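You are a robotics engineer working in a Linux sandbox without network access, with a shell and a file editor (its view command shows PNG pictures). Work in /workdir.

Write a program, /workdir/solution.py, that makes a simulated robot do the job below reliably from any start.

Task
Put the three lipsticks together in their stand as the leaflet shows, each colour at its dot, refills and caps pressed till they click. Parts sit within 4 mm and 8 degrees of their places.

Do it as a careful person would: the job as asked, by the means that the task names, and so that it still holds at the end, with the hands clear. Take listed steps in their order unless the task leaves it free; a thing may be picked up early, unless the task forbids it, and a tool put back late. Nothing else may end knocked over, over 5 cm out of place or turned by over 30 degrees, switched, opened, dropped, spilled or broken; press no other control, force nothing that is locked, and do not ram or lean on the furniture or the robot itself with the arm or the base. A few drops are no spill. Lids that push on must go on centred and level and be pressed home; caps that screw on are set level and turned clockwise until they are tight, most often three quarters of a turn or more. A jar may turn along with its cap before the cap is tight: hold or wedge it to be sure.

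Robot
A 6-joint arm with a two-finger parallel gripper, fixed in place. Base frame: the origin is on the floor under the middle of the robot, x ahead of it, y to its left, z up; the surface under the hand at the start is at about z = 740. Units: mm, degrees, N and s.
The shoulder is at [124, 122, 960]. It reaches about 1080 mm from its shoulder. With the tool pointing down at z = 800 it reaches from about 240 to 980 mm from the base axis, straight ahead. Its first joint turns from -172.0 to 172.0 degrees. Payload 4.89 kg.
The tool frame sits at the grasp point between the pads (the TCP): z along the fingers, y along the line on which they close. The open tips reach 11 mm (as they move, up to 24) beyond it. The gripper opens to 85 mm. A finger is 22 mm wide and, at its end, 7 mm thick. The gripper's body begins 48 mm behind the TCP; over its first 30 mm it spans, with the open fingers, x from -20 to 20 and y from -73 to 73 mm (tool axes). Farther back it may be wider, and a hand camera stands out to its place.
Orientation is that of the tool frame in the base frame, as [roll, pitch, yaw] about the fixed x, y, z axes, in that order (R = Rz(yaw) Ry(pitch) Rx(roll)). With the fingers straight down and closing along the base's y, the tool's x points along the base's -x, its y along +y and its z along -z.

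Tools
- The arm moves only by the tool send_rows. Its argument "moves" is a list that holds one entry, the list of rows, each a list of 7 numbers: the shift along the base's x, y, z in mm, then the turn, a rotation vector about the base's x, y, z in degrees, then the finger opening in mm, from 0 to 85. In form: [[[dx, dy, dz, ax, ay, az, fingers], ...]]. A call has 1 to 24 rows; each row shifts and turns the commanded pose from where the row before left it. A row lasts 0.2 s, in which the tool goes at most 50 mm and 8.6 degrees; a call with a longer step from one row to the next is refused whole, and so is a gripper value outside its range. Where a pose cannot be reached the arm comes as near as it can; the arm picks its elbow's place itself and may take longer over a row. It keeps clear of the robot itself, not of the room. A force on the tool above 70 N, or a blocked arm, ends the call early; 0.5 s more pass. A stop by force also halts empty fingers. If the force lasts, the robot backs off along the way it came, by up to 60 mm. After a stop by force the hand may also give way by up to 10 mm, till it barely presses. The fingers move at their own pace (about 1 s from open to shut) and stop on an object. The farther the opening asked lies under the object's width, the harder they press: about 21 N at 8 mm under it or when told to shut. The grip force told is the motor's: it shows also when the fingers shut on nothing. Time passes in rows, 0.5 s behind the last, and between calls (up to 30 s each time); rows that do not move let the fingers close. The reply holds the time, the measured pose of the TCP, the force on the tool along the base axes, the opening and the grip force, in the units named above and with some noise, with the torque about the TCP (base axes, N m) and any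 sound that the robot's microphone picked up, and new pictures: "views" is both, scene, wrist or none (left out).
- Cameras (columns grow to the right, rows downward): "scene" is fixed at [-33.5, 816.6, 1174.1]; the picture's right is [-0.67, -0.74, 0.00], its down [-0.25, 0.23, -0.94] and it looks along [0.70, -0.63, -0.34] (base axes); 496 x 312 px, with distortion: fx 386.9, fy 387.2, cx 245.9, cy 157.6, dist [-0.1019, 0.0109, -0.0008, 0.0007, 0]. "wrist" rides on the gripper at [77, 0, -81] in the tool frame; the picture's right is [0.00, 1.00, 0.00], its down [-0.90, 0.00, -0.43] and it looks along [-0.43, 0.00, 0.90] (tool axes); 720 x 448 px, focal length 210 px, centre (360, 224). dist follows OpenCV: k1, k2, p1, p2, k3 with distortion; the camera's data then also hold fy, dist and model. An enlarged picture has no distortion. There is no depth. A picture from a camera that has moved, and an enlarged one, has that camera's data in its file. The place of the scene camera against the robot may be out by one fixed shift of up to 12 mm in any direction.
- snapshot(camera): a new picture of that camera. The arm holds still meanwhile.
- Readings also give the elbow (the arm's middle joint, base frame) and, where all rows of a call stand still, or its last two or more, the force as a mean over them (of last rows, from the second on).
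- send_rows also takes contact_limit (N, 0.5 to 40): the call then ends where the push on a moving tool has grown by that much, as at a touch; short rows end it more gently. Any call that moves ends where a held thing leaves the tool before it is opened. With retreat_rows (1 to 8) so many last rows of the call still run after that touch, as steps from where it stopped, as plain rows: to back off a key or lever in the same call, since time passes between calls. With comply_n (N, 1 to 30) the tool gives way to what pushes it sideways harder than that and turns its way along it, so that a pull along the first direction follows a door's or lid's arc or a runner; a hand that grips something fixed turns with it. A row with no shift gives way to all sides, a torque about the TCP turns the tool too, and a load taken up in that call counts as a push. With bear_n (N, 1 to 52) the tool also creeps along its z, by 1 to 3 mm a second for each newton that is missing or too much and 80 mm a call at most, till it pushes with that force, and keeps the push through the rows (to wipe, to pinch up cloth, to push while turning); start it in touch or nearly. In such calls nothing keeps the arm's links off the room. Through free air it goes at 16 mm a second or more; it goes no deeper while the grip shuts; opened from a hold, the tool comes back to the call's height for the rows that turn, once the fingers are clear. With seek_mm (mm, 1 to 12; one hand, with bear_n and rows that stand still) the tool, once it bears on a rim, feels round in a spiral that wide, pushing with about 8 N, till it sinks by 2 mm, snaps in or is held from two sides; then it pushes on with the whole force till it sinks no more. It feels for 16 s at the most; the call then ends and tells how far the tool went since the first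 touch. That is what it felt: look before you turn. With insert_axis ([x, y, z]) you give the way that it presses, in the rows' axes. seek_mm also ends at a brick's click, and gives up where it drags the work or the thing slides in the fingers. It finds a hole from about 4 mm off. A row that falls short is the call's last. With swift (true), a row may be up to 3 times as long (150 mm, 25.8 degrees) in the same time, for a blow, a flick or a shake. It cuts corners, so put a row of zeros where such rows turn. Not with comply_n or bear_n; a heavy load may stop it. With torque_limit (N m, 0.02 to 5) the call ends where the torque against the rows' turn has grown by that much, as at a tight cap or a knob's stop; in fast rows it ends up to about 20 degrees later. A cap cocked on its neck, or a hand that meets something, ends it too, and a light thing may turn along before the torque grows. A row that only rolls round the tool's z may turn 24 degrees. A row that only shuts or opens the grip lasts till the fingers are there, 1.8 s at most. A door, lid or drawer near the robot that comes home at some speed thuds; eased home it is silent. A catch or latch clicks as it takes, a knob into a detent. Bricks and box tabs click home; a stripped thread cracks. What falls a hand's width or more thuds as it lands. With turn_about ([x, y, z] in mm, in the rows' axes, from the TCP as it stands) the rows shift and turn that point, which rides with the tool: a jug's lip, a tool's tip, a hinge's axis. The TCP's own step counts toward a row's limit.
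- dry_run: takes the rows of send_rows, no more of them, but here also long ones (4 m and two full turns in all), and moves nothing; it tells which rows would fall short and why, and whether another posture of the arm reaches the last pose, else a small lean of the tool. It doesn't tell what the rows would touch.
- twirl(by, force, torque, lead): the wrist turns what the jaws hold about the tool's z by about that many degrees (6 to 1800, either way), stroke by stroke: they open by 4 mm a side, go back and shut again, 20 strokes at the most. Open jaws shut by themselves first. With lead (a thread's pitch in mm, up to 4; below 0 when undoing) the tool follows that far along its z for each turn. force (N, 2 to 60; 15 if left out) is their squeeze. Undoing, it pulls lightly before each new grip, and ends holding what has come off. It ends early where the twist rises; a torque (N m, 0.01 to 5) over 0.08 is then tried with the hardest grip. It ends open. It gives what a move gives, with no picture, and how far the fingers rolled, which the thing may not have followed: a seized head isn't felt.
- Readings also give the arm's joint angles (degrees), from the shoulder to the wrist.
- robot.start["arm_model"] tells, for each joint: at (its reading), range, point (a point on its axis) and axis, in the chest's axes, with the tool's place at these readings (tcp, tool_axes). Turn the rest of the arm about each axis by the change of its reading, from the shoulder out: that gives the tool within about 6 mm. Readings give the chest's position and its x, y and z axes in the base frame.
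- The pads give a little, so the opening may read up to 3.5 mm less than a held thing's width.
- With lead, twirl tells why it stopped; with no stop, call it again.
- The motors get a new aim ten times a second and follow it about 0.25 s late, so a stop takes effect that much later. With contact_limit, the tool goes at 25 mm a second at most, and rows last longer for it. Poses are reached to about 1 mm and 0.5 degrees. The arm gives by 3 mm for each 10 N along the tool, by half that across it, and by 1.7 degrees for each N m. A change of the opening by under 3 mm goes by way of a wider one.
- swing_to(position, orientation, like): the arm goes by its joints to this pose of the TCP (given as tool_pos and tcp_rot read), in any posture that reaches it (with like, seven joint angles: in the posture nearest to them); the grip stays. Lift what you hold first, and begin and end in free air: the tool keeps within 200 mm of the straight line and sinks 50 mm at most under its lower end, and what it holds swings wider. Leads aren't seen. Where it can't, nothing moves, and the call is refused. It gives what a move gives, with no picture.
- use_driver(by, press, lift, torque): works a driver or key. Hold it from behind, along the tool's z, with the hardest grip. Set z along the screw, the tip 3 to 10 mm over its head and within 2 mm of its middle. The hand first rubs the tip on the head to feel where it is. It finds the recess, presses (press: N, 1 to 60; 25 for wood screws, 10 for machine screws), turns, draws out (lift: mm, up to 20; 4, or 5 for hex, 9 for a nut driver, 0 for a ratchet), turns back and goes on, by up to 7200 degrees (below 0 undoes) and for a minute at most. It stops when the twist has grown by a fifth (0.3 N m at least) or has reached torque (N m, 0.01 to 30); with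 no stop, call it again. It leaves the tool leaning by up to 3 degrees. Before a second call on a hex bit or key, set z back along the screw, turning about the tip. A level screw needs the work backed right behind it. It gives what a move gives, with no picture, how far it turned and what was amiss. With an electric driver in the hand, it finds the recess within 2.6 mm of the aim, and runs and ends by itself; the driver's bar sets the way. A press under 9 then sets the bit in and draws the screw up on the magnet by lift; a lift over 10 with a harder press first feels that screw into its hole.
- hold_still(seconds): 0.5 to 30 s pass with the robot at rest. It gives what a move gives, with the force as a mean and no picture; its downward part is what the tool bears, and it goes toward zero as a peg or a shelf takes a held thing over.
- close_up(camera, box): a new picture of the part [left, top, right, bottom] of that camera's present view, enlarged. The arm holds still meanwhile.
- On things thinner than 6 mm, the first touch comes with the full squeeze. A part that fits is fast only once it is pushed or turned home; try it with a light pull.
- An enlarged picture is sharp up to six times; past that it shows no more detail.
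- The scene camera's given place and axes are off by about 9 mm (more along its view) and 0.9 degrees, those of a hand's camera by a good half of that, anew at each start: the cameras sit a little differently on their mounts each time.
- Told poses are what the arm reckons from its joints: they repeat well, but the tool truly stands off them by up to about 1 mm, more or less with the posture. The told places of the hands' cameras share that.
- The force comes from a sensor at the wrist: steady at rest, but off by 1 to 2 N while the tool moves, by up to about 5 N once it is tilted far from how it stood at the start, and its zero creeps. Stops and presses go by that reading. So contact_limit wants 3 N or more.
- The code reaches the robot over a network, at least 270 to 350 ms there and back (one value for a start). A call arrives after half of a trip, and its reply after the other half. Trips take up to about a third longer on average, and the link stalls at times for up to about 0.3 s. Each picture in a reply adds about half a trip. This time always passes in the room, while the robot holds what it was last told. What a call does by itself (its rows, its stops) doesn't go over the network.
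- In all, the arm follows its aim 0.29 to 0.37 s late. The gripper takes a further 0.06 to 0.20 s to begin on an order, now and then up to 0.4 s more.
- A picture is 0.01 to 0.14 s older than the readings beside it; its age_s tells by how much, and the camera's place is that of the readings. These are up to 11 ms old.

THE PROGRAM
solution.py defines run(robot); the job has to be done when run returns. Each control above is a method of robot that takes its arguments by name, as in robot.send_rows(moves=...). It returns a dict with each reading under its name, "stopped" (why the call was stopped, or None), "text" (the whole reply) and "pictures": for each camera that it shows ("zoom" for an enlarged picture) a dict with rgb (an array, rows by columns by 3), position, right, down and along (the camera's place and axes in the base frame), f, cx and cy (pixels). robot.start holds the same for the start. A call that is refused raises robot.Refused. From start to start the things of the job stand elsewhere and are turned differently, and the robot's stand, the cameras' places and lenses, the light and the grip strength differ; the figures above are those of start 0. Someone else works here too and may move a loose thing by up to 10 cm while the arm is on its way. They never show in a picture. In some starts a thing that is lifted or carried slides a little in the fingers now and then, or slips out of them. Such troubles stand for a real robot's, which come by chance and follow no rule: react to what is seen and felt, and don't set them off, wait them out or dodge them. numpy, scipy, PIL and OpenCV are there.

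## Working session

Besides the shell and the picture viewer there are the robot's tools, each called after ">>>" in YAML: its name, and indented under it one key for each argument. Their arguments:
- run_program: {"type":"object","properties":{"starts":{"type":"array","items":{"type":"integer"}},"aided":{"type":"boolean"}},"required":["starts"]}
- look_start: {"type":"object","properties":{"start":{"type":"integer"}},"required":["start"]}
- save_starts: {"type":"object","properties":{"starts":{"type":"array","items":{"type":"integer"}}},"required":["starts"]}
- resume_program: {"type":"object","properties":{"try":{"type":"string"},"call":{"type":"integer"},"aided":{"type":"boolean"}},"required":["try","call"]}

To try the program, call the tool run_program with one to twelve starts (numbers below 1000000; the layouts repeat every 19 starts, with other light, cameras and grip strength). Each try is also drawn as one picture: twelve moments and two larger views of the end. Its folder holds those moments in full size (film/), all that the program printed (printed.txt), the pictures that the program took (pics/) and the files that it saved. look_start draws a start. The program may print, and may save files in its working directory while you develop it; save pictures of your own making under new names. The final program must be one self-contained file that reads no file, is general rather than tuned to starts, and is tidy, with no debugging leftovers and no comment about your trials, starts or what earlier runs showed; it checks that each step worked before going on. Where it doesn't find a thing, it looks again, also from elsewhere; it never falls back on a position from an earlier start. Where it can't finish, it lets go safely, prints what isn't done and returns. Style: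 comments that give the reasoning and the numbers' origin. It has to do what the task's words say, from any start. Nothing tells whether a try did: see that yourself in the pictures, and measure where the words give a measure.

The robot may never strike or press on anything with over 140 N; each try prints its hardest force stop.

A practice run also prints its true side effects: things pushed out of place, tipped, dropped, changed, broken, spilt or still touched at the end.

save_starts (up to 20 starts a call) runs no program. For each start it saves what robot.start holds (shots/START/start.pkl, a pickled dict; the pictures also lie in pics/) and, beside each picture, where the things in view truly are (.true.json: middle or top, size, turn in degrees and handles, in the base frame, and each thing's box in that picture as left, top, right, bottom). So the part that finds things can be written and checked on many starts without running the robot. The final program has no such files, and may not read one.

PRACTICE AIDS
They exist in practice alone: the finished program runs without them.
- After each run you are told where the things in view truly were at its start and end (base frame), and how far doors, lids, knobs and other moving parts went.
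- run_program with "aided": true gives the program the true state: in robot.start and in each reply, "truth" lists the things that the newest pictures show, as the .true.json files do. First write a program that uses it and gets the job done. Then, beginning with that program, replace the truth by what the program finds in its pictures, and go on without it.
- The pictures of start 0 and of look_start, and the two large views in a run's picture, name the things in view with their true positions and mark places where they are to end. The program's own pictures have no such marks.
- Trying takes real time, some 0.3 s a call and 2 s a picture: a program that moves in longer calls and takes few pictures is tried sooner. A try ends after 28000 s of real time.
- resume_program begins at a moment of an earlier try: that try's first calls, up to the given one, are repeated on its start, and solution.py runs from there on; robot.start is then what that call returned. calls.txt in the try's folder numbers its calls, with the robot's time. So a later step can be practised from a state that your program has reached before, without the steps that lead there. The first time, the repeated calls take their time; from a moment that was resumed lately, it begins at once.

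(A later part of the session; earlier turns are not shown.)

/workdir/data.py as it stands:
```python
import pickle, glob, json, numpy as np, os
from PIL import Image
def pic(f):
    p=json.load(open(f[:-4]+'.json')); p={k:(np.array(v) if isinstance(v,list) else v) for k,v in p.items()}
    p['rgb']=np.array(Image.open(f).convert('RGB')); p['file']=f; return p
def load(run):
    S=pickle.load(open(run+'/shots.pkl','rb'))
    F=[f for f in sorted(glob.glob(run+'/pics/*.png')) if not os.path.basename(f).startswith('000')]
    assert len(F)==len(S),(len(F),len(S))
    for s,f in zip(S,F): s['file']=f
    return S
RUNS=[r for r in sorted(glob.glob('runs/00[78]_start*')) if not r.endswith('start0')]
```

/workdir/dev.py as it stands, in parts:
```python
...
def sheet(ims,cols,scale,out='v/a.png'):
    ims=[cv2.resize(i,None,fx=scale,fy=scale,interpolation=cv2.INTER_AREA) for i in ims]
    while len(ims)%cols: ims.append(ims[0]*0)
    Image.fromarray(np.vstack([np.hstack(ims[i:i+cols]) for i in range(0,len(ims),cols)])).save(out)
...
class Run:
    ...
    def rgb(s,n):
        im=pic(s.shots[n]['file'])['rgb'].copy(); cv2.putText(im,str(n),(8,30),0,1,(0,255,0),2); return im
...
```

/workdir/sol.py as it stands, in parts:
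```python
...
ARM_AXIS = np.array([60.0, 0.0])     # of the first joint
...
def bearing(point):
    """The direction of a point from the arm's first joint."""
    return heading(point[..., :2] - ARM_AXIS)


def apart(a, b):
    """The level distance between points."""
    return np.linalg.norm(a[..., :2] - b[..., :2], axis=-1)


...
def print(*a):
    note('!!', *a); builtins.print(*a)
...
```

```bash
cd /workdir; cat src/f_arm.py src/g_table.py
```

```text
# ---------------------------------------------------------------------------------------------
# The arm.  The fingers always close along a level line, so a yaw and a lean give the tool's
# orientation: at yaw 0 the camera is on the -x side, and a lean points the fingers away from it.
# ---------------------------------------------------------------------------------------------
class Upset(Exception):
    """A step did not work; the job can go on after a new look."""


class GiveUp(Exception):
    """The job can't be finished."""


def tool(yaw, lean):
    return Rotation.from_euler('yz', (-lean, yaw), degrees=True).as_matrix() @ np.diag([-1.0, 1, -1])


def reachable(pos, rot):
    """Whether the two long links (817 mm together) span to the wrist without stretching out.

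    From the arm model: the wrist is 242 mm behind the TCP, 134 mm beside the links' plane, and
    its first joint is another 100 mm off.
    """
    wrist = pos - 242 * rot[:, 2] - at_height(ARM_AXIS, SHOULDER_Z)
    out = np.hypot(*wrist[:2])
    if out < 240:
        return False
    first = np.arctan2(wrist[1], wrist[0]) - np.arcsin(134 / out)
    aside = np.array([-np.sin(first), np.cos(first), 0])
    return np.linalg.norm(wrist - 134 * aside - 100 * unit(np.cross(rot[:, 2], aside))) < 805


def hand_points(opening):
    """Points all over the hand, in the tool's axes: fingers, knuckles, body and camera."""
    def box(x, y, z, step):
        return grid(*[np.linspace(a, b, int((b - a) / step) + 2) for a, b in (x, y, z)])

    half = opening / 2
    return np.vstack([box((-FINGER, FINGER), (-half - 14, half + 14), (-15, TIP), 6),
                      box((-20, 20), (-half - 33, half + 33), (-80, -15), 10),
                      box((-42, 42), (-42, 42), (-200, -75), 20),
                      box((55, 99), (-22, 22), (-115, -62), 11)])


HAND = hand_points(READY)
OUT_OF_REACH = 'out of reach'        # a reply tells this in its text only


class Arm:
    def __init__(self, robot):
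        self.robot = robot
        self.heard = ''
        self.read(robot.start)
        self.grip = WIDE
        self.white, self.mount_error = np.zeros(2), np.zeros(6)
        self.lens = robot.start['pictures']['wrist']
        self.size = np.array(self.lens['rgb'].shape[1::-1], float)
        self.mounts = []
        self.place_by(self.lens)

    def read(self, reply):
        self.pos = np.array(reply['tool_pos'], float)
        self.rot = Rotation.from_euler('xyz', reply['tcp_rot'], degrees=True).as_matrix()
        self.opening = reply['opening']
        self.heard += str(reply.get('heard') or '')
        return reply.get('stopped') or (OUT_OF_REACH if OUT_OF_REACH in reply['text'] else None)

    def place_by(self, picture):
        """Takes the tool's pose from a picture's camera, so that the two agree exactly.

        The camera's told place in the tool is averaged over all pictures: each pair of readings
        gives it to about 0.3 mm.
        """
        eye, axes = np.array(picture['position'], float), camera_axes(picture)
        self.mounts.append(np.vstack([(eye - self.pos) @ self.rot, self.rot.T @ axes]))
        mount = np.mean(self.mounts, 0)
        self.eye, self.eye_axes = mount[0], Rotation.from_matrix(mount[1:]).as_matrix()
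        self.rot = axes @ self.eye_axes.T
        self.pos = eye - self.rot @ self.eye

    @property
    def yaw(self):
        return np.degrees(np.arctan2(-self.rot[0, 1], self.rot[1, 1]))

    @property
    def lean(self):
        return np.degrees(np.arctan2(self.rot[:, 2] @ turn(self.yaw)[:, 0], -self.rot[2, 2]))

    def send(self, rows, **stops):
        """Runs the rows, 24 to a call; tells why they were stopped, or None."""
        for first in range(0, len(rows), 24):
            moves = [[[float(x) for x in row] for row in rows[first:first + 24]]]
            stopped = self.read(self.robot.send_rows(moves=moves, views='none', **stops))
            if stopped:
                return stopped
        return None

    def move(self, pos, yaw=None, lean=None, step=40.0, **stops):
        """Goes in a straight line; tells why it was stopped, or None.

        The rows count from the measured pose, so each move makes up for the last one's error.
        The yaw goes the way round that keeps the wrist's last joint away from its end stops.
        """
        yaw, lean = self.yaw if yaw is None else yaw, self.lean if lean is None else lean
        swept = (wrap(yaw - bearing(pos)) - wrap(self.yaw - bearing(self.pos))
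                 + wrap(bearing(pos) - bearing(self.pos)))
        shift = pos - self.pos
        count = int(max(np.linalg.norm(shift) / step, np.hypot(swept, lean - self.lean) / 8)) + 1
        rots = [self.rot] + [tool(self.yaw + swept * t, self.lean + (lean - self.lean) * t)
                             for t in np.arange(1, count + 1) / count]
        rows = [[*shift / count, *Rotation.from_matrix(b @ a.T).as_rotvec(degrees=True), self.grip]
                for a, b in zip(rots, rots[1:])]
        return self.send(rows + [[0] * 6 + [self.grip]], **stops)    # a last row to settle

    def slide(self, by, step=40.0, **stops):
        """A shift without any turn.  Straight down, it keeps its line to about 0.15 mm."""
        count = int(np.linalg.norm(by) / step) + 1
        return self.send([[*by / count, 0, 0, 0, self.grip]] * count + [[0] * 6 + [self.grip]], **stops)

    def go(self, pos, yaw=None, lean=None, **options):
        """A move that nothing should stop."""
        stopped = self.move(pos, yaw, lean, **options)
        if stopped:
            raise Upset(f'the arm was stopped: {stopped}')

    def rise(self, z=TRAVEL_Z):
        """Straight up to this height if the tool is below it; above TRAVEL_Z, as far as it can."""
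        stopped = self.pos[2] < z - 3 and self.slide(UP * (z - self.pos[2]))
        if stopped and (stopped != OUT_OF_REACH or self.pos[2] < TRAVEL_Z - 5):
            raise Upset(f'the arm was stopped: {stopped}')

    def straighten(self):
        """Takes a steep lean back, lest the wrist sweep through the leaflet on the next way."""
        if abs(self.lean) > 32:
            self.go(self.pos, self.yaw, np.clip(self.lean, -20, 20))

    def travel(self, pos, yaw, lean):
        """Up, and across to above this pose."""
        self.rise()
        self.straighten()
        if abs(lean) > 32:
            self.go(at_height(pos, TRAVEL_Z), yaw, np.clip(lean, -20, 20))
        self.go(at_height(pos, TRAVEL_Z), yaw, lean)

    @property
    def clicked(self):
        return 'snap' in self.heard or 'click' in self.heard

    def fingers(self, opening):
        self.grip = opening
        self.send([[0] * 6 + [opening]])

    def unhidden(self, picture):
        """1 for each pixel whose ray passes the fingers (22 mm wide) and the gripper's body."""
        rows, columns = picture['rgb'].shape[:2]
        pixels = np.dstack(np.meshgrid(np.arange(columns), np.arange(rows)))
        rays = at_height((pixels - (picture['cx'], picture['cy'])) / picture['f'], 1.0)
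        rays = rays @ (self.eye_axes @ Rotation.from_rotvec(self.mount_error[3:], degrees=True).as_matrix()).T
        eye = self.eye + self.eye_axes @ self.mount_error[:3]
        hidden = np.zeros((rows, columns), bool)
        for face in (12, -12):
            _, y, z = np.moveaxis(eye + rays * (face - eye[0]) / np.minimum(rays[..., :1], -1e-6), 2, 0)
            beyond_pad = np.abs(y) - self.opening / 2
            hidden |= (z < TIP + 2) & (beyond_pad > -0.5) & (beyond_pad < 16 + 30 * ramp(z, 0, -30))
            hidden |= z < -40
        return np.float32(~hidden)

    def picture(self, box=None):
        """A new view through the hand camera, of its whole frame or enlarged from a box of it."""
        if box is None:
            picture = self.robot.snapshot(camera='wrist')['pictures']['wrist']
        else:
            reply = self.robot.close_up(camera='wrist', box=[float(x) for x in box])
            picture = reply['pictures']['zoom']
        self.place_by(picture)
        return View(picture, self.white, self.mount_error, self.unhidden(picture))

    def look_at(self, point, half):
        """An enlarged view that shows `half` mm to each side of the point."""
        q = ((point - self.pos) @ self.rot - self.eye) @ self.eye_axes
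        f, depth = self.lens['f'], max(q[2], 30)
        span = self.size * np.clip(f * half / depth / self.size[1], 1 / 12, 1 / 2)   # up to 6 times
        middle = np.clip((self.lens['cx'], self.lens['cy']) + f * q[:2] / depth, span, self.size - span)
        return self.picture([*(middle - span), *(middle + span)])

    def look_wide(self):
        """Two enlarged views that cover the frame above the fingers, which begin at 59 % of it."""
        width, height = self.size * 0.59
        return [self.picture([left, 0, left + width, height]) for left in (0, self.size[0] - width)]


# ---------------------------------------------------------------------------------------------
# What is known of the things on the table, and the looking that keeps it up to date
# ---------------------------------------------------------------------------------------------
def own_colour(kind, colour):
    return 'clear' if kind == 'cap' else colour


class Table:
    def __init__(self, arm):
        self.arm = arm
        self.leaflet = self.stand = None
        self.loose = []          # parts on the table, in a tray or in the rack
        self.seated = {}         # parts in the stand, by (kind, colour of their dot)
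        self.spots = []          # places of bare table, to set a part down on

    # -- room for the hand --------------------------------------------------------------------
    def from_leaflet(self, points):
        """Points in the leaflet's axes: x from its foot line to its back, z from the table."""
        return (points - at_height(self.leaflet, TABLE)) @ turn(self.leaflet[2])

    def leaflet_gap(self, points):
        """How far the points are outside the wedge of the leaflet and its prop (195 mm deep)."""
        x, y, z = self.from_leaflet(points).T
        return np.max([z * LEAFLET_RISE[0] - x * LEAFLET_RISE[2], np.abs(y) - LEAFLET_HALF,
                       z - LEAFLET_SLOPE * LEAFLET_RISE[2], x - 195], 0)

    def stand_gap(self, points):
        x, y, z = ((points - at_height(self.stand.pose, STAND_TOP)) @ turn(self.stand.pose[2])).T
        return np.max([np.abs(x) - STAND_HALF[0], np.abs(y) - STAND_HALF[1], z], 0)

    def over_stand(self, points):
        return self.stand_gap(at_height(points, TABLE)) < 0

    def gap(self, points, target=None):
        """The least distance of the points from the known things, but for those at the target."""
        gaps = [self.leaflet_gap(points)]
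        if target is None or not self.over_stand(target):
            gaps.append(self.stand_gap(points))
        for part in self.loose + list(self.seated.values()):
            if target is None or apart(part.middle, target) > 8:
                along = (points - part.middle) @ part.axis
                aside = np.linalg.norm(points - part.middle - np.outer(along, part.axis), axis=1)
                gaps.append(np.maximum(aside - part.shape.radius,
                                       np.abs(along) - part.shape.height / 2))
        return np.min(gaps)

    def room(self, pose):
        """How near the hand comes to anything in this pose; -inf if the arm can't take it."""
        pos, yaw, lean = pose
        rot = tool(yaw, lean)
        if (abs(wrap(yaw - bearing(pos))) > 125 or not reachable(pos, rot)
                or not reachable(at_height(pos, TRAVEL_Z), rot)):
            return -np.inf
        return self.gap(pos + HAND @ rot.T, target=pos + TIP * rot[:, 2])

    def choose(self, poses):
        """Of (pos, yaw, lean), the one with room for the hand that turns and leans least.

        More than 12 mm of room is no better.  A turn of 45 degrees costs 1 mm, as does a lean of 5.
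        """
        worth = [min(self.room((pos, yaw, lean)), 12) - abs(wrap(yaw - bearing(pos))) / 45
                 - abs(lean) / 5 for pos, yaw, lean in poses]
        if max(worth, default=-np.inf) == -np.inf:
            raise Upset('the place is out of reach')
        note('choose', self.room(poses[np.argmax(worth)]), wrap(poses[np.argmax(worth)][1] - bearing(poses[np.argmax(worth)][0])), poses[np.argmax(worth)][2])
        return poses[np.argmax(worth)]

    # -- first looks --------------------------------------------------------------------------
    def set_white(self, views):
        self.arm.white = white_from_table(np.vstack([view.rgb for view in views]))
        for view in views:
            view.rate_paints(self.arm.white)

    def find_leaflet(self):
        """Looks round from above the start; the picture's wide side reaches 750 mm and more."""
        arm, views = self.arm, []
        arm.rise(SURVEY_Z + 80)
        pos = arm.pos
        for lean, sides in ((0, (-70, 0, 70)), (20, (105, 35, -35, -105))):
            for side in sides:
                arm.move(pos, bearing(pos) + side, lean)    # a pose that falls short serves too
                views.append(arm.picture())
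            self.set_white(views)
            self.leaflet, fit = find_leaflet(views)
            note('leaflet', self.leaflet, fit)
            if fit > GOOD_LEAFLET:
                return
        raise GiveUp('the leaflet, and with it the place of work, was not found')

    def view_from(self, pos, yaw):
        """Goes to look down from above the leaflet's height, as near to pos as the arm reaches."""
        arm, ahead = self.arm, bearing(pos)
        yaw, outward = ahead + np.clip(wrap(yaw - ahead), -110, 110), turn(ahead)[:, 0]
        z = SURVEY_Z + (35 if arm.grip == SHUT else 0)       # a held part hangs below the tips
        pos = at_height(ARM_AXIS, z) + outward * max(apart(pos, ARM_AXIS), 330)
        while not reachable(pos, tool(yaw, 0)):
            pos -= 10 * outward
        arm.rise()
        arm.straighten()
        if self.leaflet_gap(np.linspace(arm.pos, pos, 20)).min() < 110:
            arm.rise(z)
        if arm.grip != SHUT:
            arm.grip = WIDE
        arm.move(pos, yaw, 0)

    def viewpoints(self):
        """Yields views of the table before the leaflet: first from three places, then from more."""
        for x, y, side in ((-150, 0, 0), (-150, -220, 0), (-150, 220, 0), (-120, 180, 65),
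                           (-300, 100, 20), (-300, -100, -20), (-120, -180, -65)):
            if self.stand:      # the parts are to both sides of the stand
                y += self.from_leaflet(at_height(self.stand.pose, TABLE))[1]
            self.view_from(placed(self.leaflet[None], np.array([[x, y, 0]]), 0.0)[0, 0],
                           self.leaflet[2] + side)
            yield self.arm.look_wide()

    def places(self, around=None, reach=0):
        """Points 4 mm apart where a thing may rest: round a point, or anywhere near the leaflet."""
        if around is None:
            own = at_height(grid(np.arange(-480, 100, 4.0), np.arange(-640, 640, 4.0)), 0.0)
            places = placed(self.leaflet[None], own, np.mean(FLOORS))[0]
        else:
            places = at_height(square(around, reach, 4.0), np.mean(FLOORS))
        if self.stand:
            places[self.over_stand(places), 2] = STAND_TOP
        return places[self.leaflet_gap(places) > 0]

    def survey(self):
        """Finds the stand, measures the camera's mount on it, and finds the nine parts."""
        views = []
        for count, pair in enumerate(self.viewpoints(), 1):
            if not views:
                self.set_white(pair)
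            views += pair
            if not self.stand:
                self.stand = find_stand(pair, self.places())
                if self.stand:
                    self.measure_mount()
                    for view in views:
                        view.correct(self.arm.mount_error)
            if self.stand and count >= 3:
                self.take_stock(views)
                if len(self.loose) == 9:
                    break
        if not self.stand:
            raise GiveUp('the stand was not found')
        pose, fit = climb(lambda poses, size: leaflet_edges(views, poses, 6 * size),
                          self.leaflet, (6, 6, 1.5), 3)
        note('leaflet again', pose, fit)
        if fit > GOOD_LEAFLET:
            self.leaflet = pose
        self.find_spots(views)

    def measure_mount(self):
        """The camera sits up to 8 mm off its told place; a case needs well under 1 mm.

        Turning the hand shows the offset across the tool, and looking aslant the offset along it.
        """
        arm, hand = self.arm, hand_points(WIDE)
        for _ in range(3):
            centre, views = at_height(self.stand.pose, STAND_TOP), []
            ahead = bearing(centre)
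            for side, offset in ((0, (0, 0, 200)), (-75, (-30, 0, 136)), (0, (-40, 90, 136)),
                                 (0, (-40, -90, 136)), (75, (-30, 0, 136)), (0, (20, 0, 136))):
                pos, rot = centre + turn(ahead) @ offset, tool(ahead + side, 0)
                if reachable(pos, rot) and self.leaflet_gap(pos + hand @ rot.T).min() > 25:
                    arm.move(pos, ahead + side, 0)
                    views.append(arm.look_at(centre, 75))
            error, stand, miss = fit_mount(views, self.stand)
            note('mount', error, stand.pose, miss)
            if miss < 0.4:
                arm.mount_error, self.stand = error, stand
                return
            self.find_stand_again()
        raise GiveUp('the hand camera could not be calibrated on the stand')

    def take_stock(self, views):
        """The best case and refill of each colour, and the three best caps."""
        places = self.places()
        places = places[~self.over_stand(places)]
        found = find_standing(views, Part('cap', 'clear', None), places, 12)
        for colour in COLOURS:
            found += find_standing(views, Part('case', colour, None), places, 3)
            found += find_standing(views, Part('refill', colour, None, sunk=RACK_DEPTH), places, 3)
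        self.loose = []
        for part in distinct(found):
            note('stock', part)
            wanted = 3 if part.kind == 'cap' else 1
            if part.score > GOOD_PART and len(self.known(part.kind, part.colour)) < wanted:
                self.loose.append(part)

    def find_spots(self, views):
        """Places near the stand, within easy reach, with bare wood for 55 mm all round."""
        places = at_height(self.places()[::7], TABLE)
        places = places[np.abs(apart(places, ARM_AXIS) - 600) < 170]
        discs = places[:, None] + np.vstack([circle(radius, 12)[0] for radius in (15, 35, 55)])
        bare = mean_match([(*v.paint_match(discs, PAINTS.index('wood')), 1.0) for v in views], 1.0)
        for part in self.loose:
            if part.kind == 'refill':      # their tray, up to 130 mm off, looks much like wood
                bare[apart(places, part.foot) < 175] -= 0.2
        self.spots = peaks(places, bare - apart(places, self.stand.pose) / 5000, 70, 6)

    def known(self, kind, colour):
        return [p for p in self.loose if p.kind == kind and (kind == 'cap' or p.colour == colour)]

    # -- looking again ------------------------------------------------------------------------
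    def views_round(self, point, half):
        """Yields views of the table round a point from three sides, past any held part."""
        for side, beyond in ((-45, 50), (45, 50), (0, -30)):
            yaw = bearing(point) + side
            self.view_from(point + beyond * turn(yaw)[:, 0], yaw)
            yield self.arm.look_at(at_height(point, STAND_TOP), half)

    def close_views(self, point):
        """Two enlarged views of a point from the height of travel, from its left and its right."""
        views, self.arm.grip = [], READY
        for sign in (-1, 1):
            self.arm.travel(*self.choose([(at_height(point, TRAVEL_Z), bearing(point) + sign * side, lean)
                                          for side in (50, 80) for lean in (0, 15, 30)]))
            views.append(self.arm.look_at(point, 55))
        return views

    def find_stand_again(self):
        """Looks for the stand round its last place."""
        old, views = at_height(self.stand.pose, TABLE), []
        for view in self.views_round(old, 190):
            views.append(view)
            new = find_stand(views, self.places(old, 200))
            if new:
                self.move_stand(new)
                return
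        raise GiveUp('the stand was not found again')

    def move_stand(self, stand):
        """What is seated in the stand has moved with it."""
        self.stand = stand
        for kind, colour in self.seated:
            self.seated[kind, colour] = self.at_home(kind, colour)

    def at_home(self, kind, colour):
        """The part as it belongs.  Its colours don't count there: a cap shows the refill's."""
        shape = SHAPES[kind]
        return Part(kind, '', at_height(self.stand.hole(colour), shape.seat),
                    sunk=0 if kind == 'cap' else shape.mouth - shape.seat)

    def look_in_stand(self, kind, colour):
        """The part if it is at its place in the stand, home or up to 12 mm short of it."""
        guess = self.at_home(kind, colour).moved(6 * UP)
        part = fit_part(self.close_views(guess.middle), guess,
                        level_moves(guess, 5) + [shift(UP, 6)], step=1)
        note('in stand', part)
        return part if part.score > SURE_PART else None

    def look_for(self, kind, colour, views, places):
        """The part, however it rests on one of the places, if a close look bears the match out."""
        part = Part(kind, own_colour(kind, colour), None)
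        found = find_lying(views, part, places, 8)
        if kind == 'refill':
            found += find_standing(views, replace(part, sunk=RACK_DEPTH), places, 4)
        else:
            found += find_standing(views, part, places, 8)
            found += find_standing(views, replace(part, axis=-UP), places, 4)
        others = self.loose + list(self.seated.values())
        guesses = [p for p in distinct(found) if p.score > GOOD_PART / 2
                   and all(np.linalg.norm(p.middle - other.middle) > 18 for other in others)]
        note('guesses', *guesses)
        for guess in guesses[:3]:
            with contextlib.suppress(Upset):
                fit = fit_either_way(self.close_views(guess.middle), guess,
                                     level_moves(guess, 5) + [shift(UP, 3)], step=1)
                note('close', fit)
                if fit.score > SURE_PART:
                    return fit
        return None

    def search(self, kind, colour, last_seen):
        """Looks for a part: in the stand and round where it was last seen, then all over."""
        part, views = None, []
        if last_seen is not None:
            if apart(last_seen, self.stand.hole(colour)) < 60:
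                part = self.look_in_stand(kind, colour)
            part = part or self.look_for(kind, colour, list(self.views_round(last_seen, 160)),
                                         self.places(last_seen, 170))
        if not part:
            for count, pair in enumerate(self.viewpoints(), 1):
                views = views[-4:] + pair
                if count % 2 and count >= 3:
                    part = self.look_for(kind, colour, views, self.places())
                    if part:
                        break
        if not part:
            raise GiveUp(f'the {own_colour(kind, colour)} {kind} was not found')
        return part
```

```bash
cd /workdir; cat src/h_job.py devtail.py dev.py lg.sh
```

```text
# ---------------------------------------------------------------------------------------------
# The job
# ---------------------------------------------------------------------------------------------
def grip_pose(part, yaw, lean):
    """The tool's pose with the fingers round the part."""
    dip = FINGER * abs(np.sin(np.radians(lean)))     # of a leaning finger's lower corner
    if part.upright:
        tips = part.foot + UP * (part.shape.tips + dip / 2)
    else:
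        tips = part.foot + part.axis * 0.4 * part.shape.height
    if part.lying:
        tips[2] = part.floor + 3 + dip
    return tips - TIP * tool(yaw, lean)[:, 2], yaw, lean


def turning_grips(part):
    """The grips from which a quarter turn of the lean sets a lying part upright."""
    yaws = heading(-part.axis), heading(part.axis)
    return [grip_pose(part, yaw, lean) for yaw, lean in zip(yaws, TURNING_LEANS)]


class Job:
    def __init__(self, robot):
        self.arm = Arm(robot)
        self.table = Table(self.arm)
        self.held = None         # the part in the fingers, in the tool's axes
        self.last_seen = None    # where to begin looking if the part being worked on is missing

    def work(self):
        self.table.find_leaflet()
        self.table.survey()
        for kind, colour in STEPS:
            self.assemble(kind, colour)
            self.table.seated[kind, colour] = self.table.at_home(kind, colour)
        self.arm.rise(TRAVEL_Z + 60)

    def assemble(self, kind, colour):
        """Brings one part home.  A fallen part takes up to three rounds to be set up again."""
        self.last_seen, self.arm.heard = None, ''
        for _ in range(12):
            try:
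                if self.held:
                    self.set_down()
                part = self.locate(kind, colour)
                home = self.table.at_home(kind, colour).foot
                if (apart(part.foot, home) < 8 and abs(part.foot[2] - home[2]) < 2
                        and (kind == 'case' or self.arm.clicked)):
                    return
                self.pick(part)
                if part.upright:
                    self.insert(colour)
                    return
            except Upset as upset:
                print(f'The {kind} for the {colour} lipstick: {upset}.')
                self.back_off()
        raise GiveUp(f'the {kind} for the {colour} lipstick did not go in')

    def locate(self, kind, colour):
        """The part to take next; it no longer counts as in the way."""
        known = self.table.known(kind, colour)
        if known and self.last_seen is None:
            part = best_of(known)
            self.table.loose.remove(part)
        else:
            part = self.table.search(kind, colour, self.last_seen)
        self.last_seen = part.middle
        return part

    def back_off(self):
        """Straight up out of trouble, with the fingers open unless they still hold the part."""
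        arm = self.arm
        if self.held:
            arm.fingers(SHUT)
            if not self.gripping():
                self.last_seen, self.held = self.in_hand().middle, None
        if not self.held:
            arm.fingers(READY)
        arm.move(at_height(arm.pos, max(arm.pos[2], TRAVEL_Z)))

    def let_go(self):
        """Leaves the hand empty and clear of everything."""
        for _ in range(3):
            with contextlib.suppress(Upset, self.arm.robot.Refused):
                self.back_off()
                if self.held:
                    self.set_down()
                return

    # -- holding ------------------------------------------------------------------------------
    def gripping(self):
        """The pads give, so the opening may read up to 3.5 mm under the part's width."""
        return -4.5 < self.arm.opening - 2 * self.held.shape.radius < 2

    def hold(self, part):
        self.held = replace(part, sunk=0.0).moved(-self.arm.pos @ self.arm.rot, self.arm.rot.T)

    def in_hand(self):
        return self.held.moved(self.arm.pos, self.arm.rot)

    def upright_lean(self):
        """The lean of the tool at which the held part stands upright."""
        return np.degrees(np.arctan2(-self.held.axis[0], -self.held.axis[2]))

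    def release(self):
        self.arm.fingers(READY - 4)
        self.held = None
        self.arm.rise()

    def check_hold(self):
        """Measures the part in the fingers, where it may have slid."""
        arm = self.arm
        if not self.gripping():
            raise Upset('it slipped out of the fingers')
        view = arm.look_at(self.in_hand().middle, 40)
        part, side = replace(self.in_hand(), colour=''), arm.rot[:, 1]    # the fingers shade it
        # One view hardly tells depth.  Most slides go along the part, so that is tried first, and
        # a slide to the side or a swing counts only if it fits clearly better.
        fit = fit_part([view], part, [shift(part.axis, 8), shift(side, 2)], step=0.4)
        ahead, ray = np.cross(side, part.axis), unit(part.middle - view.eye)
        free = fit_part([view], fit, [shift(np.cross(side, ray), 12), shift(ray, 12, 4),
                                      swing(ahead, 16)])
        note('hold', fit, (fit.foot - part.foot) @ arm.rot, 'free', (free.foot - fit.foot) @ arm.rot, free.axis @ ahead, free.score - fit.score)
        if free.score > fit.score + 0.06 and np.linalg.norm(free.foot - fit.foot) > 2:
            note('SLID')
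            fit = free
        if fit.score < GOOD_PART:
            raise Upset('it is not seen in the fingers')
        self.hold(replace(fit, colour=self.held.colour))

    # -- picking and setting down -------------------------------------------------------------
    def grips(self, part):
        ahead = bearing(part.middle)
        if part.lying:
            # Without room for a turning grip it is taken from above and laid down better.
            return ([pose for pose in turning_grips(part) if self.table.room(pose) > 8]
                    or [grip_pose(part, heading(sign * part.axis), lean)
                        for sign in (-1, 1) for lean in (0, 20)])
        leans = (0, 10, 15, 20, 25, 30) if part.upright else TURNING_LEANS
        return [grip_pose(part, ahead + side, lean) for lean in leans for side in range(-90, 91, 15)]

    def see(self, part, reach):
        """Looks at a loose part from here; gives it as it is seen, and the view."""
        view = self.arm.look_at(part.middle, 45)
        fit = fit_part([view], part, level_moves(part, reach))
        note('see', fit, fit.foot - part.foot)
        if fit.score < GOOD_PART:
            raise Upset('it is not where it was')
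        return fit, view

    def pick(self, part):
        arm, table = self.arm, self.table
        pos, yaw, lean = table.choose(self.grips(part))
        arm.grip = READY
        arm.travel(pos, yaw, lean)
        part, far = self.see(part, 8)
        # Someone may move it while the hand comes down: a last look from 10 mm over its top.
        top = 2 * part.middle[2] - part.floor
        arm.go(at_height(grip_pose(part, yaw, lean)[0], top + 10 + TIP), yaw, lean)
        part, near = self.see(part, 4)
        if not table.over_stand(part.middle):
            # Only on the right floor do the two views, and the part's size in them, agree.
            ray = part.middle - near.eye
            part = best_of(fit_part([far, near], part.moved(ray * (z - part.floor) / ray[2]),
                                    level_moves(part, 1.5)) for z in FLOORS)
            note('floor', part)
        if fit_either_way([far, near], part, level_moves(part, 1.5)).axis @ part.axis < 0:
            raise Upset('it is the other way round')
        pos = grip_pose(part, yaw, lean)[0]
        # A finger that comes down on a tray's rim beside a fallen part may still take it.
        if arm.move(pos, yaw, lean, step=5, contact_limit=4) and np.linalg.norm(arm.pos - pos) > 8:
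            raise Upset('the fingers met something on their way down')
        arm.fingers(SHUT)
        self.hold(part)
        note('grip', arm.opening, self.held.foot, self.held.axis)
        if not self.gripping():
            self.held = None
            raise Upset('the fingers did not close on it')
        self.held.foot[1] = self.held.axis[1] = 0.0       # the pads centre and align it

    def set_down(self):
        """Puts the held part on bare table: upright if the grip allows, else lying."""
        arm, table, poses, roomy = self.arm, self.table, [], []
        low, high = min(TURNING_LEANS) - 7, max(TURNING_LEANS) + 7
        lean = min((wrap(self.upright_lean() + by) for by in (0, 90, -90)),
                   key=lambda lean: not low < lean < high)
        for spot, side in itertools.product(table.spots, range(-120, 121, 15)):
            yaw = bearing(spot) + side
            part = self.held.moved(np.zeros(3), tool(yaw, lean))
            pos = spot - at_height(part.middle, part.floor)
            part = part.moved(pos)
            poses.append((pos, yaw, lean))
            if (table.gap(np.array([part.foot, part.reversed().foot])) > 25
                    and (part.upright or max(map(table.room, turning_grips(part))) > 12)):
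                roomy.append(poses[-1])
        pos, yaw, lean = table.choose(roomy or poses)
        arm.travel(pos, yaw, lean)
        arm.go(pos + 12 * UP, yaw, lean)
        arm.slide(-17 * UP, step=3, contact_limit=4)
        if not self.gripping():
            raise Upset('it slipped out of the fingers')
        part = self.in_hand()
        note('set down', part)
        table.loose.append(replace(part, axis=UP if part.upright else unit(at_height(part.axis, 0.0))))
        self.last_seen = None
        self.release()

    # -- inserting ----------------------------------------------------------------------------
    def over_hole(self, colour, z, yaw):
        """The tool's pose that has the held part upright over its hole, with its foot at z."""
        lean = self.upright_lean()
        return at_height(self.table.stand.hole(colour), z) - tool(yaw, lean) @ self.held.foot, yaw, lean

    def carry(self, colour):
        """Goes over the hole and measures the stand from there, where the arm errs as it will
        when inserting.  The held part may hide two dots; one will do if it has not moved."""
        table = self.table
        for _ in range(3):
            stand = table.stand
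            pos, yaw, lean = table.choose([
                self.over_hole(colour, self.held.shape.seat, bearing(stand.hole(colour)) + side)
                for side in range(-90, 91, 15)])
            self.arm.travel(pos, yaw, lean)
            view = self.arm.look_at((stand.hole(colour) + stand.dot(stand.order[1])) / 2, 80)
            dots = dots_near(view, stand, 6)
            seen = fit_stand(stand, dots)
            note('stand', len(dots), seen.pose - stand.pose)
            if len(dots) > 1 or dots and apart(seen.pose, stand.pose) < 2:
                table.move_stand(seen)
                return yaw
            table.find_stand_again()
        raise Upset('the dots of the stand are not seen')

    def push_in(self, hole):
        """Pushes the held part straight down to its seat; tells how many mm it ends above it."""
        arm = self.arm

        def short():
            if not self.gripping():
                raise Upset('it slipped out of the fingers')
            return self.in_hand().foot[2] - self.held.shape.seat

        # The joints stick and slip by about 0.4 mm sideways: nudge till it is centred.
        for nudges in range(6):
            miss = at_height(hole - self.in_hand().foot, 0.0)
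            if np.linalg.norm(miss) < 0.45:
                break
            arm.slide(0.7 * miss)
        arm.heard = ''
        # A chamfer may stop a push as it centres the part, so push on while that gains anything.
        for _ in range(4):
            before = short()
            arm.slide(-UP * (before + 5), step=3, contact_limit=8)
            note('INSERT', self.held.kind, 'nudges', nudges, miss[:2], 'short', short(), arm.heard)
            if short() < 2.5 or short() > before - 0.5:
                break
        if short() > 5:         # it stands on the rim: feel round for the hole
            arm.send([[0] * 6 + [SHUT]] * 3, bear_n=10, seek_mm=4, insert_axis=[0, 0, -1])
            note('SEEK', short(), arm.heard)
        if short() < 5 and self.held.kind != 'case' and not arm.clicked:
            arm.slide(-10 * UP, step=2, contact_limit=20)
            note('PRESS', short(), arm.heard)
        return short()

    def insert(self, colour):
        arm, table = self.arm, self.table
        kind, mouth = self.held.kind, self.held.shape.mouth
        yaw = self.carry(colour)
        self.check_hold()
        for attempt in range(3):
            arm.go(*self.over_hole(colour, mouth + 10, yaw))
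            self.check_hold()
            arm.go(*self.over_hole(colour, mouth + 4, yaw))
            short = self.push_in(table.stand.hole(colour))
            # A case makes no sound.  Another part that is pressed to its depth twice is home too.
            if arm.clicked or abs(short) < 2.5 and (kind == 'case' or attempt > 0):
                break
            arm.slide(UP * (mouth + 10 - self.in_hand().foot[2]))
        else:
            raise Upset('it does not go home')
        home = table.at_home(kind, colour)
        self.last_seen = home.middle
        self.release()
        fit = fit_part([arm.look_at(home.middle, 45)], home, level_moves(home, 5))
        note('seated', fit, fit.foot - home.foot)
        if fit.score < SURE_PART:
            raise Upset('it is not seen in its seat')


def run(robot):
    job = Job(robot)
    try:
        job.work()
    except (GiveUp, Upset, robot.Refused) as why:
        job.let_go()
        left = [f'{kind} ({colour})' for kind, colour in STEPS if (kind, colour) not in job.table.seated]
        print(f'Not finished, as {why}.  Not in the stand: {", ".join(left)}.')


# ---- development only
import pickle, builtins, time
np.set_printoptions(precision=2, suppress=True, linewidth=200)
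_LOG = None
def _fmt(x):
    if isinstance(x, Part): return f'<{x.colour} {x.kind} {x.foot} {"" if x.axis[2] > .9999 else x.axis} s={x.score:.2f}>'
    if isinstance(x, (float, np.floating)): return f'{x:.2f}'
    return str(x)
def note(*a):
    if _LOG: builtins.print(*map(_fmt, a), file=_LOG, flush=True)
def print(*a):
    note('!!', *a); builtins.print(*a)
class _Spy:
    def __init__(s, robot):
        s.r = robot; s.start = robot.start; s.Refused = robot.Refused; s.n = 0; s.shots = []; s.last = robot.start
        s.rng = np.random.default_rng(int(np.sum(robot.start['pictures']['wrist']['rgb'][::7, ::7]))); s.since = None; s.plan = None; s.dropped = set(); s.job = None
    def inject(s, name, k):
        if name != 'send_rows' or not DROP: return None
        rows = k['moves'][0]; job = s.job
        if not job.held: s.since = None; return None
        if not np.any(np.array(rows)[:, :6]): return None
        step = len(job.table.seated)
        if s.since is None:
            s.since = 0; s.plan = s.rng.choice(PHASES) if step not in s.dropped and s.rng.random() < DROP else None
        s.since += 1
        if s.since != s.plan: return None
        s.dropped.add(step); cut = int(s.rng.integers(0, len(rows)))
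        rows = rows[:cut] + [r[:6] + [s.last['opening'] + 9] for r in (rows + [[0] * 7] * 3)[cut:cut + 3]]
        a = s.r.send_rows(moves=[rows], views='none'); b = s.r.send_rows(moves=[[[0] * 7]], views='none')
        note('DROP', STEPS[step], 'phase', s.plan, a['tool_pos'], a.get('heard'), b.get('heard'))
        return dict(b, stopped='the held thing left the tool')
    def __getattr__(s, name):
        def call(**k):
            r = s.inject(name, k) or getattr(s.r, name)(**k); s.n += 1
            if 'tool_pos' in r:
                s.last = r
                note(f'  #{s.n}', name[:4], r['clock'], r['tool_pos'], 'F', r['wrist_force'], 'o', r['opening'], r.get('heard') or '', (r['stopped'] or '')[:70], 'SHORT' if 'out of reach' in r['text'] else '', {a: b for a, b in k.items() if a not in ('moves', 'views')} or '')
            else:
                s.shots.append(dict(n=s.n, pos=s.last['tool_pos'], rot=s.last['tcp_rot'], opening=s.last['opening'], truth=r.get('truth')))
                note(f'  #{s.n}', name[:4])
                if s.last['opening'] < 25 and r.get('truth'):
                    R = Rotation.from_euler('xyz', s.last['tcp_rot'], degrees=True).as_matrix()
                    t = min(r['truth'], key=lambda t: np.linalg.norm(np.array(t['centre']) - s.last['tool_pos']))
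                    note('   true', t['name'], (np.array(t['centre']) - s.last['tool_pos']) @ R, 'tilt', t['tilt'])
            return r
        return call
_run = run
_Job = Job
def run(robot):
    global _LOG, Job
    _LOG = open('log.txt', 'w'); spy = _Spy(robot); jobs = []
    def Job(r): jobs.append(_Job(r)); spy.job = jobs[-1]; return jobs[-1]
    try: _run(spy)
    finally:
        j = jobs[0]; note('END seated', len(j.table.seated), 'clock', spy.last['clock'], 'cpu', time.process_time())
        pickle.dump(dict(shots=spy.shots, white=j.arm.white, X=j.arm.mount_error, leaflet=j.table.leaflet, stand=j.table.stand and j.table.stand.pose), open('shots.pkl', 'wb'))
import pickle, time, numpy as np
from sol import *
from data import load, pic, RUNS
from tl import draw, undist
from PIL import Image
CAL=pickle.load(open('calib.pkl','rb'))
def mask(p,pos,R,opening):
    v=View.__new__(View); eye=np.array(p['position']); ax=camera_axes(p)
    px=np.stack(np.meshgrid(np.arange(720),np.arange(448)),-1)-[p['cx']-.5,p['cy']-.5]
    ray=at_height(px/p['f'],1.)@ax.T@R; e=(eye-pos)@R; hid=np.zeros((448,720),bool)
    for x in (13,-13):
        t=(x-e[0])/np.minimum(ray[...,0],-1e-6); y=e[1]+t*ray[...,1]; z=e[2]+t*ray[...,2]
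        hid|=(z<26)&(np.abs(y)>opening/2-1)&(np.abs(y)<opening/2+45)|(z<-40)
    return (~hid).astype(np.float32)
def white(run):
    S=load(run); s=[s for s in S if s['tag'] in('centre','top')][0]; return white_from_table(pic(s['file'])['rgb'])
def view(s,w,X=np.zeros(6)):
    p=pic(s['file']); return View(p,w,X[:6],mask(p,s['pos'],s['R'],s['opening']))
def sheet(ims,cols,scale,out='v/a.png'):
    ims=[cv2.resize(i,None,fx=scale,fy=scale,interpolation=cv2.INTER_AREA) for i in ims]
    while len(ims)%cols: ims.append(ims[0]*0)
    Image.fromarray(np.vstack([np.hstack(ims[i:i+cols]) for i in range(0,len(ims),cols)])).save(out)
import glob, os, types
class Run:
        s.path=path; s.d=pickle.load(open(path+'/shots.pkl','rb'))
        F=[f for f in sorted(glob.glob(path+'/pics/*.png'),key=lambda f:int(os.path.basename(f).split('_')[0])) if not os.path.basename(f).startswith('000')]
        F=F[len(F)-len(s.d['shots']):]
        s.shots={h['n']:dict(h,file=f) for h,f in zip(s.d['shots'],F)}
        s.start=pickle.load(open('shots/0/start.pkl','rb'))
    def arm(s,n):
        h=s.shots[n]; a=Arm(types.SimpleNamespace(start=s.start)); a.read(dict(tool_pos=h['pos'],tcp_rot=h['rot'],opening=h['opening'],text='')); a.white=s.d['white']; a.mount_error=s.d['X']; return a
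    def view(s,n):
        a=s.arm(n); p=pic(s.shots[n]['file']); return View(p,a.white,a.mount_error,a.unhidden(p))
    def rgb(s,n):
        im=pic(s.shots[n]['file'])['rgb'].copy(); cv2.putText(im,str(n),(8,30),0,1,(0,255,0),2); return im
def outline(v,p,sunk=0,im=None,col=(0,255,0)):
    got=[]; o=v.edge_match
    v.edge_match=lambda P,T,b:(got.append(P),o(P,T,b))[1]
    w=Silhouette(v,p,p.foot[None],p.axis,sunk).edges(1)[2]; del v.edge_match
    return draw(v,got[0][0][w[0]>.3],col,im)
#!/bin/bash
# short story of a run
grep -E '^(DROP|!!|guesses|close|in stand|set down|SLID|SEEK|PRESS|END)' $1/log.txt | cut -c1-${2:-230}
```

```bash
cd /workdir; for s in 43 46; do cat runs/021_start$s/log.txt; ls runs/021_start$s runs/021_start$s/pics | head -30; done; python3 -c "
from dev import *
ims=[]
for s in (43,46):
    r=Run(f'runs/021_start{s}')
    print(r.d['white'])
    ims+=[r.rgb(n) for n in r.shots]+[r.rgb(list(r.shots)[0])*0]
sheet(ims,4,0.55)
"
```

```text
  #1 send 1.40 [130.3, 446.0, 1130.5] F [-0.2, 0.3, -0.6] o 85.20    
  #2 send 2.90 [130.3, 446.0, 1130.3] F [0.0, 0.3, -0.4] o 85.20    
  #3 snap
  #4 send 6.30 [130.2, 446.0, 1130.5] F [-0.4, 0.1, -0.7] o 85.20    
  #5 snap
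  #6 send 9.70 [130.4, 446.3, 1130.2] F [-0.2, -0.1, -0.6] o 85.20    
  #7 snap
leaflet [338.   956.    92.25] 0.24
  #8 send 13.50 [130.5, 446.1, 1130.5] F [0.3, -0.1, -0.4] o 85.20    
  #9 snap
  #10 send 16.70 [130.2, 445.6, 1130.8] F [0.3, 0.3, -0.3] o 85.20   SHORT 
  #11 snap
  #12 send 18.40 [130.2, 445.7, 1130.8] F [0.4, 0.5, -0.6] o 85.20   SHORT 
  #13 snap
  #14 send 20.00 [130.2, 445.7, 1130.8] F [0.7, 0.4, -0.5] o 85.20   SHORT 
  #15 snap
leaflet [264.   957.    90.89] 0.18
  #16 send 23.90 [130.2, 445.7, 1130.8] F [0.6, 0.6, -0.2] o 40.40    
  #17 send 25.20 [130.2, 445.7, 1130.8] F [0.7, 0.4, -0.4] o 40.40    
!! Not finished, as the leaflet, and with it the place of work, was not found.  Not in the stand: case (purple), case (orange), case (red), refill (purple), refill (orange), refill (red), cap (purple), cap (orange), cap (red).
END seated 0 clock 25.20 cpu 3.20
runs/021_start43:
calls.txt
film
film.png
log.txt
pics
printed.txt
shots.pkl
solution.py

runs/021_start43/pics:
000_scene.json
000_scene.png
000_wrist.json
000_wrist.png
003_wrist.json
003_wrist.png
006_wrist.json
006_wrist.png
008_wrist.json
008_wrist.png
011_wrist.json
011_wrist.png
013_wrist.json
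013_wrist.png
015_wrist.json
015_wrist.png
018_wrist.json
018_wrist.png
  #1 send 1.60 [297.1, 559.8, 1129.9] F [0.5, -0.1, -0.5] o 85.30    
  #2 send 3.00 [297.1, 559.9, 1129.8] F [0.7, -0.2, -0.4] o 85.30    
  #3 snap
  #4 send 6.50 [296.9, 559.9, 1129.9] F [0.4, 0.5, 0.0] o 85.30    
  #5 snap
  #6 send 9.90 [296.9, 559.9, 1130.0] F [0.1, -0.2, -0.3] o 85.30    
  #7 snap
leaflet [498.5  170.5    8.19] 0.21
  #8 send 13.80 [297.6, 559.5, 1130.2] F [2.1, 0.1, 0.1] o 85.30    
  #9 snap
  #10 send 17.30 [296.4, 559.4, 1130.0] F [1.7, 1.1, -0.2] o 85.30    
  #11 snap
  #12 send 20.70 [296.5, 559.4, 1130.4] F [-0.1, 0.3, -0.6] o 85.30    
  #13 snap
  #14 send 24.20 [297.9, 559.6, 1129.7] F [-1.2, -0.9, -0.1] o 85.30    
  #15 snap
leaflet [414.5  897.    90.42] 0.22
  #16 send 28.30 [297.9, 559.6, 1129.9] F [-1.3, -0.9, 0.1] o 40.00    
  #17 send 29.60 [297.9, 559.6, 1129.8] F [-1.4, -0.7, 0.0] o 40.00    
!! Not finished, as the leaflet, and with it the place of work, was not found.  Not in the stand: case (purple), case (orange), case (red), refill (purple), refill (orange), refill (red), cap (purple), cap (orange), cap (red).
END seated 0 clock 29.60 cpu 3.45
runs/021_start46:
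calls.txt
film
film.png
log.txt
pics
printed.txt
shots.pkl
solution.py

runs/021_start46/pics:
000_scene.json
000_scene.png
000_wrist.json
000_wrist.png
003_wrist.json
003_wrist.png
006_wrist.json
006_wrist.png
008_wrist.json
008_wrist.png
011_wrist.json
011_wrist.png
013_wrist.json
013_wrist.png
016_wrist.json
016_wrist.png
018_wrist.json
018_wrist.png
[0.03 0.01]
[ 0.05 -0.04]
```

View /workdir/v/a.png

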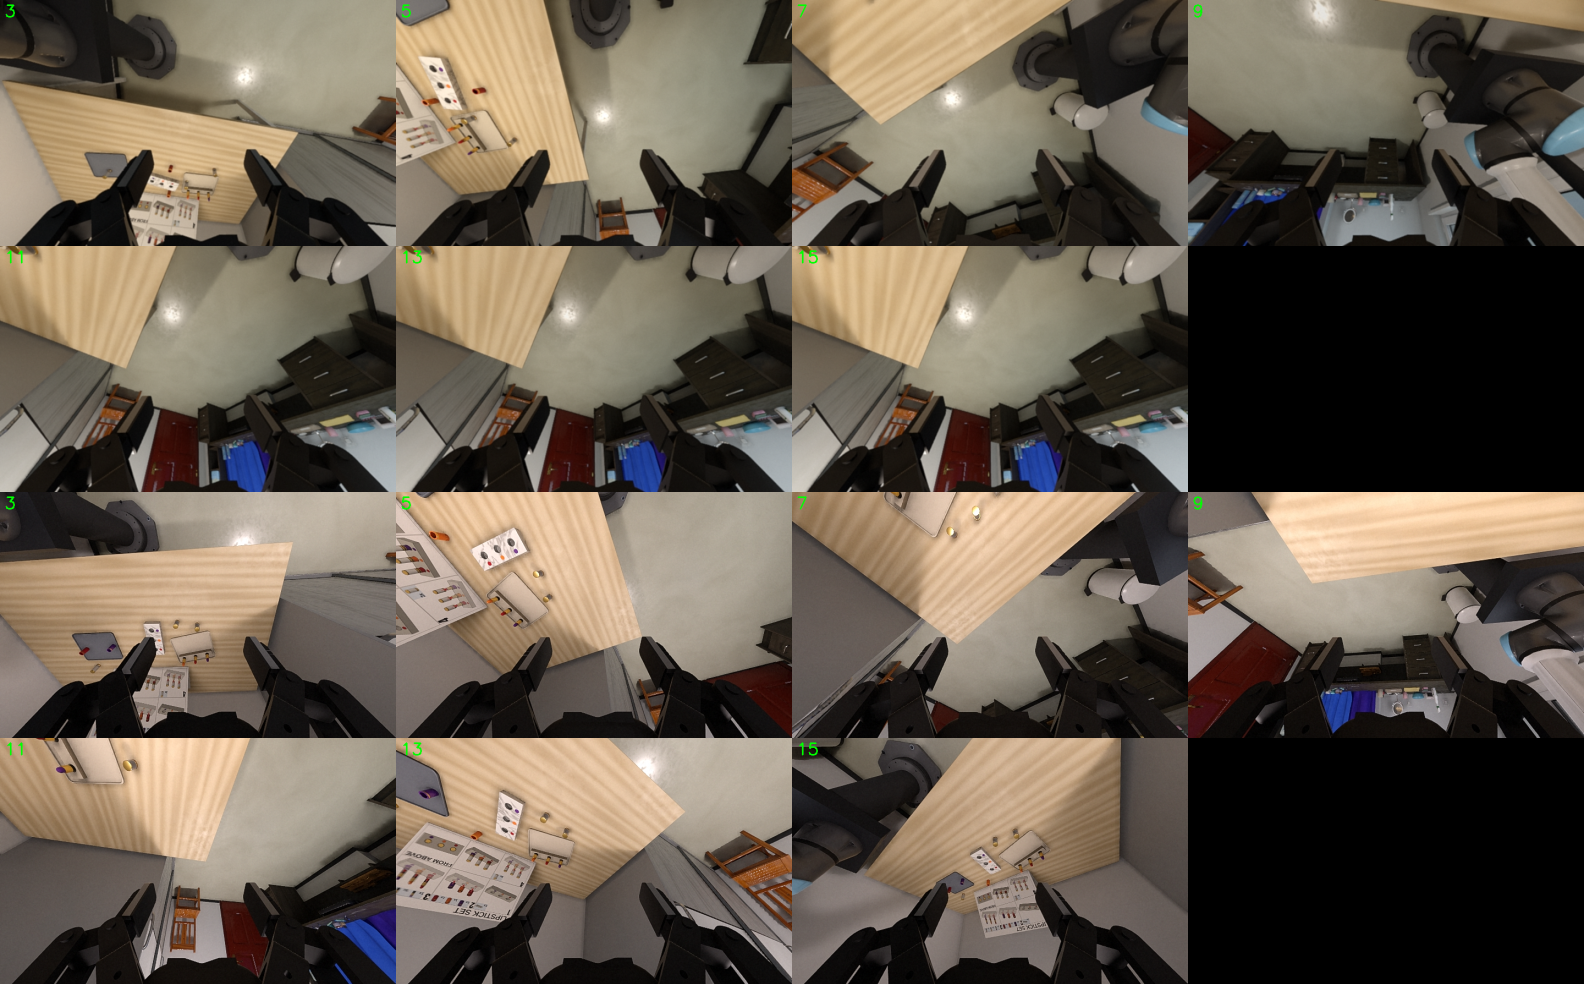

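```bash
cd /workdir; python3 -c "
import json,glob,pickle,numpy as np
from sol import *
for s in list(range(19))+[43,46,62,65]:
    st=pickle.load(open(f'shots/{s}/start.pkl','rb'))
    T={}
    for f in glob.glob(f'shots/{s}/**/*.true.json',recursive=True):
        d=json.load(open(f)); d=d if isinstance(d,list) else d.get('things',d)
        for t in d: T[t['name']]=t
    L=[t for n,t in T.items() if 'leaf' in n]; S=[t for n,t in T.items() if 'stand' in n]
    p=np.array(st['tool_pos'])
    print(s,p,'b%.0f'%bearing(p),'yaw',st['tcp_rot'][2],'| leaf',[(np.round(t['centre']),t.get('turn'), 'b%.0f r%.0f'%(bearing(np.array(t['centre'])),apart(np.array(t['centre']),ARM_AXIS))) for t in L],'| stand',[(np.round(t['centre'])[:2],'b%.0f r%.0f'%(bearing(np.array(t['centre'])),apart(np.array(t['centre']),ARM_AXIS))) for t in S])
"; cat runs/021_start43/calls.txt | cut -c1-200 | head -30
```

```text
0 [ 500.8  -79.6 1024. ] b-10 yaw -179.8 | leaf [] | stand [(array([524., 246.]), 'b28 r525')]
1 [ 451.4  195.5 1035.2] b27 yaw 180.0 | leaf [(array([847., 180., 873.]), None, 'b13 r807')] | stand [(array([575., 199.]), 'b21 r552')]
2 [ -16.6  458.1 1058.4] b99 yaw 180.0 | leaf [] | stand [(array([388., 640.]), 'b63 r719')]
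3 [ 512.1  282.5 1074.2] b32 yaw 180.0 | leaf [] | stand [(array([609., -99.]), 'b-10 r558')]
4 [ 341.6  297.3 1052.3] b47 yaw 180.0 | leaf [] | stand [(array([656., 220.]), 'b20 r635')]
5 [ 543.4  134.3 1027.7] b16 yaw -179.9 | leaf [] | stand [(array([667., 345.]), 'b30 r698')]
6 [ -95.5  547.1 1019.8] b106 yaw -180.0 | leaf [] | stand [(array([469., 520.]), 'b52 r662')]
7 [ 462.4 -450.6 1092.2] b-48 yaw -179.9 | leaf [] | stand [(array([ 499., -340.]), 'b-38 r555')]
8 [ 393.4  181.1 1086.2] b29 yaw -180.0 | leaf [] | stand [(array([552., 337.]), 'b34 r596')]
9 [ 615.7   11.9 1068.3] b1 yaw -180.0 | leaf [(array([832., 231., 873.]), None, 'b17 r806')] | stand [(array([586., 219.]), 'b23 r570')]
10 [ 344.4  528.7 1036.4] b62 yaw 180.0 | leaf [(array([670., 720., 873.]), None, 'b50 r944')] | stand [(array([451., 473.]), 'b50 r614')]
11 [ 285.6  345.8 1059.6] b57 yaw -179.9 | leaf [] | stand [(array([560., 326.]), 'b33 r597')]
12 [ 253.1  518.5 1055.5] b70 yaw 180.0 | leaf [] | stand [(array([583., 288.]), 'b29 r597')]
13 [ 349.9  509.2 1057.1] b60 yaw 180.0 | leaf [] | stand [(array([561., 157.]), 'b17 r525')]
14 [338.2 405.9 993. ] b56 yaw -179.9 | leaf [] | stand [(array([682., -29.]), 'b-3 r623')]
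15 [ 603.4   -2.4 1051.8] b-0 yaw 180.0 | leaf [(array([828., 210., 873.]), None, 'b15 r796')] | stand [(array([587., 180.]), 'b19 r557')]
16 [ 436.3  432.1 1076.4] b49 yaw -180.0 | leaf [] | stand [(array([564., 202.]), 'b22 r543')]
17 [379.8 461.1 983.9] b55 yaw -179.9 | leaf [] | stand [(array([613., 334.]), 'b31 r646')]
18 [ 344.4  449.3 1018.6] b58 yaw -179.9 | leaf [] | stand [(array([576., 156.]), 'b17 r539')]
43 [ 130.5  445.8 1053.9] b81 yaw 180.0 | leaf [] | stand [(array([667., 345.]), 'b30 r698')]
46 [ 297.2  559.9 1047.3] b67 yaw -179.9 | leaf [] | stand [(array([552., 337.]), 'b34 r596')]
62 [ 386.9  215.6 1050.2] b33 yaw -180.0 | leaf [] | stand [(array([667., 345.]), 'b30 r698')]
65 [ 639.1   98.1 1092.6] b10 yaw -179.9 | leaf [(array([847., 264., 873.]), None, 'b19 r830')] | stand [(array([552., 337.]), 'b34 r596')]
1 1.4 s send_rows
2 2.9 s send_rows
3 3.2 s snapshot
4 6.3 s send_rows
5 6.6 s snapshot
6 9.7 s send_rows
7 10.1 s snapshot
8 13.5 s send_rows
9 13.8 s snapshot
10 16.7 s send_rows
11 17.0 s snapshot
12 18.4 s send_rows
13 18.7 s snapshot
14 20.0 s send_rows
15 20.3 s snapshot
16 23.9 s send_rows
17 25.2 s send_rows
```

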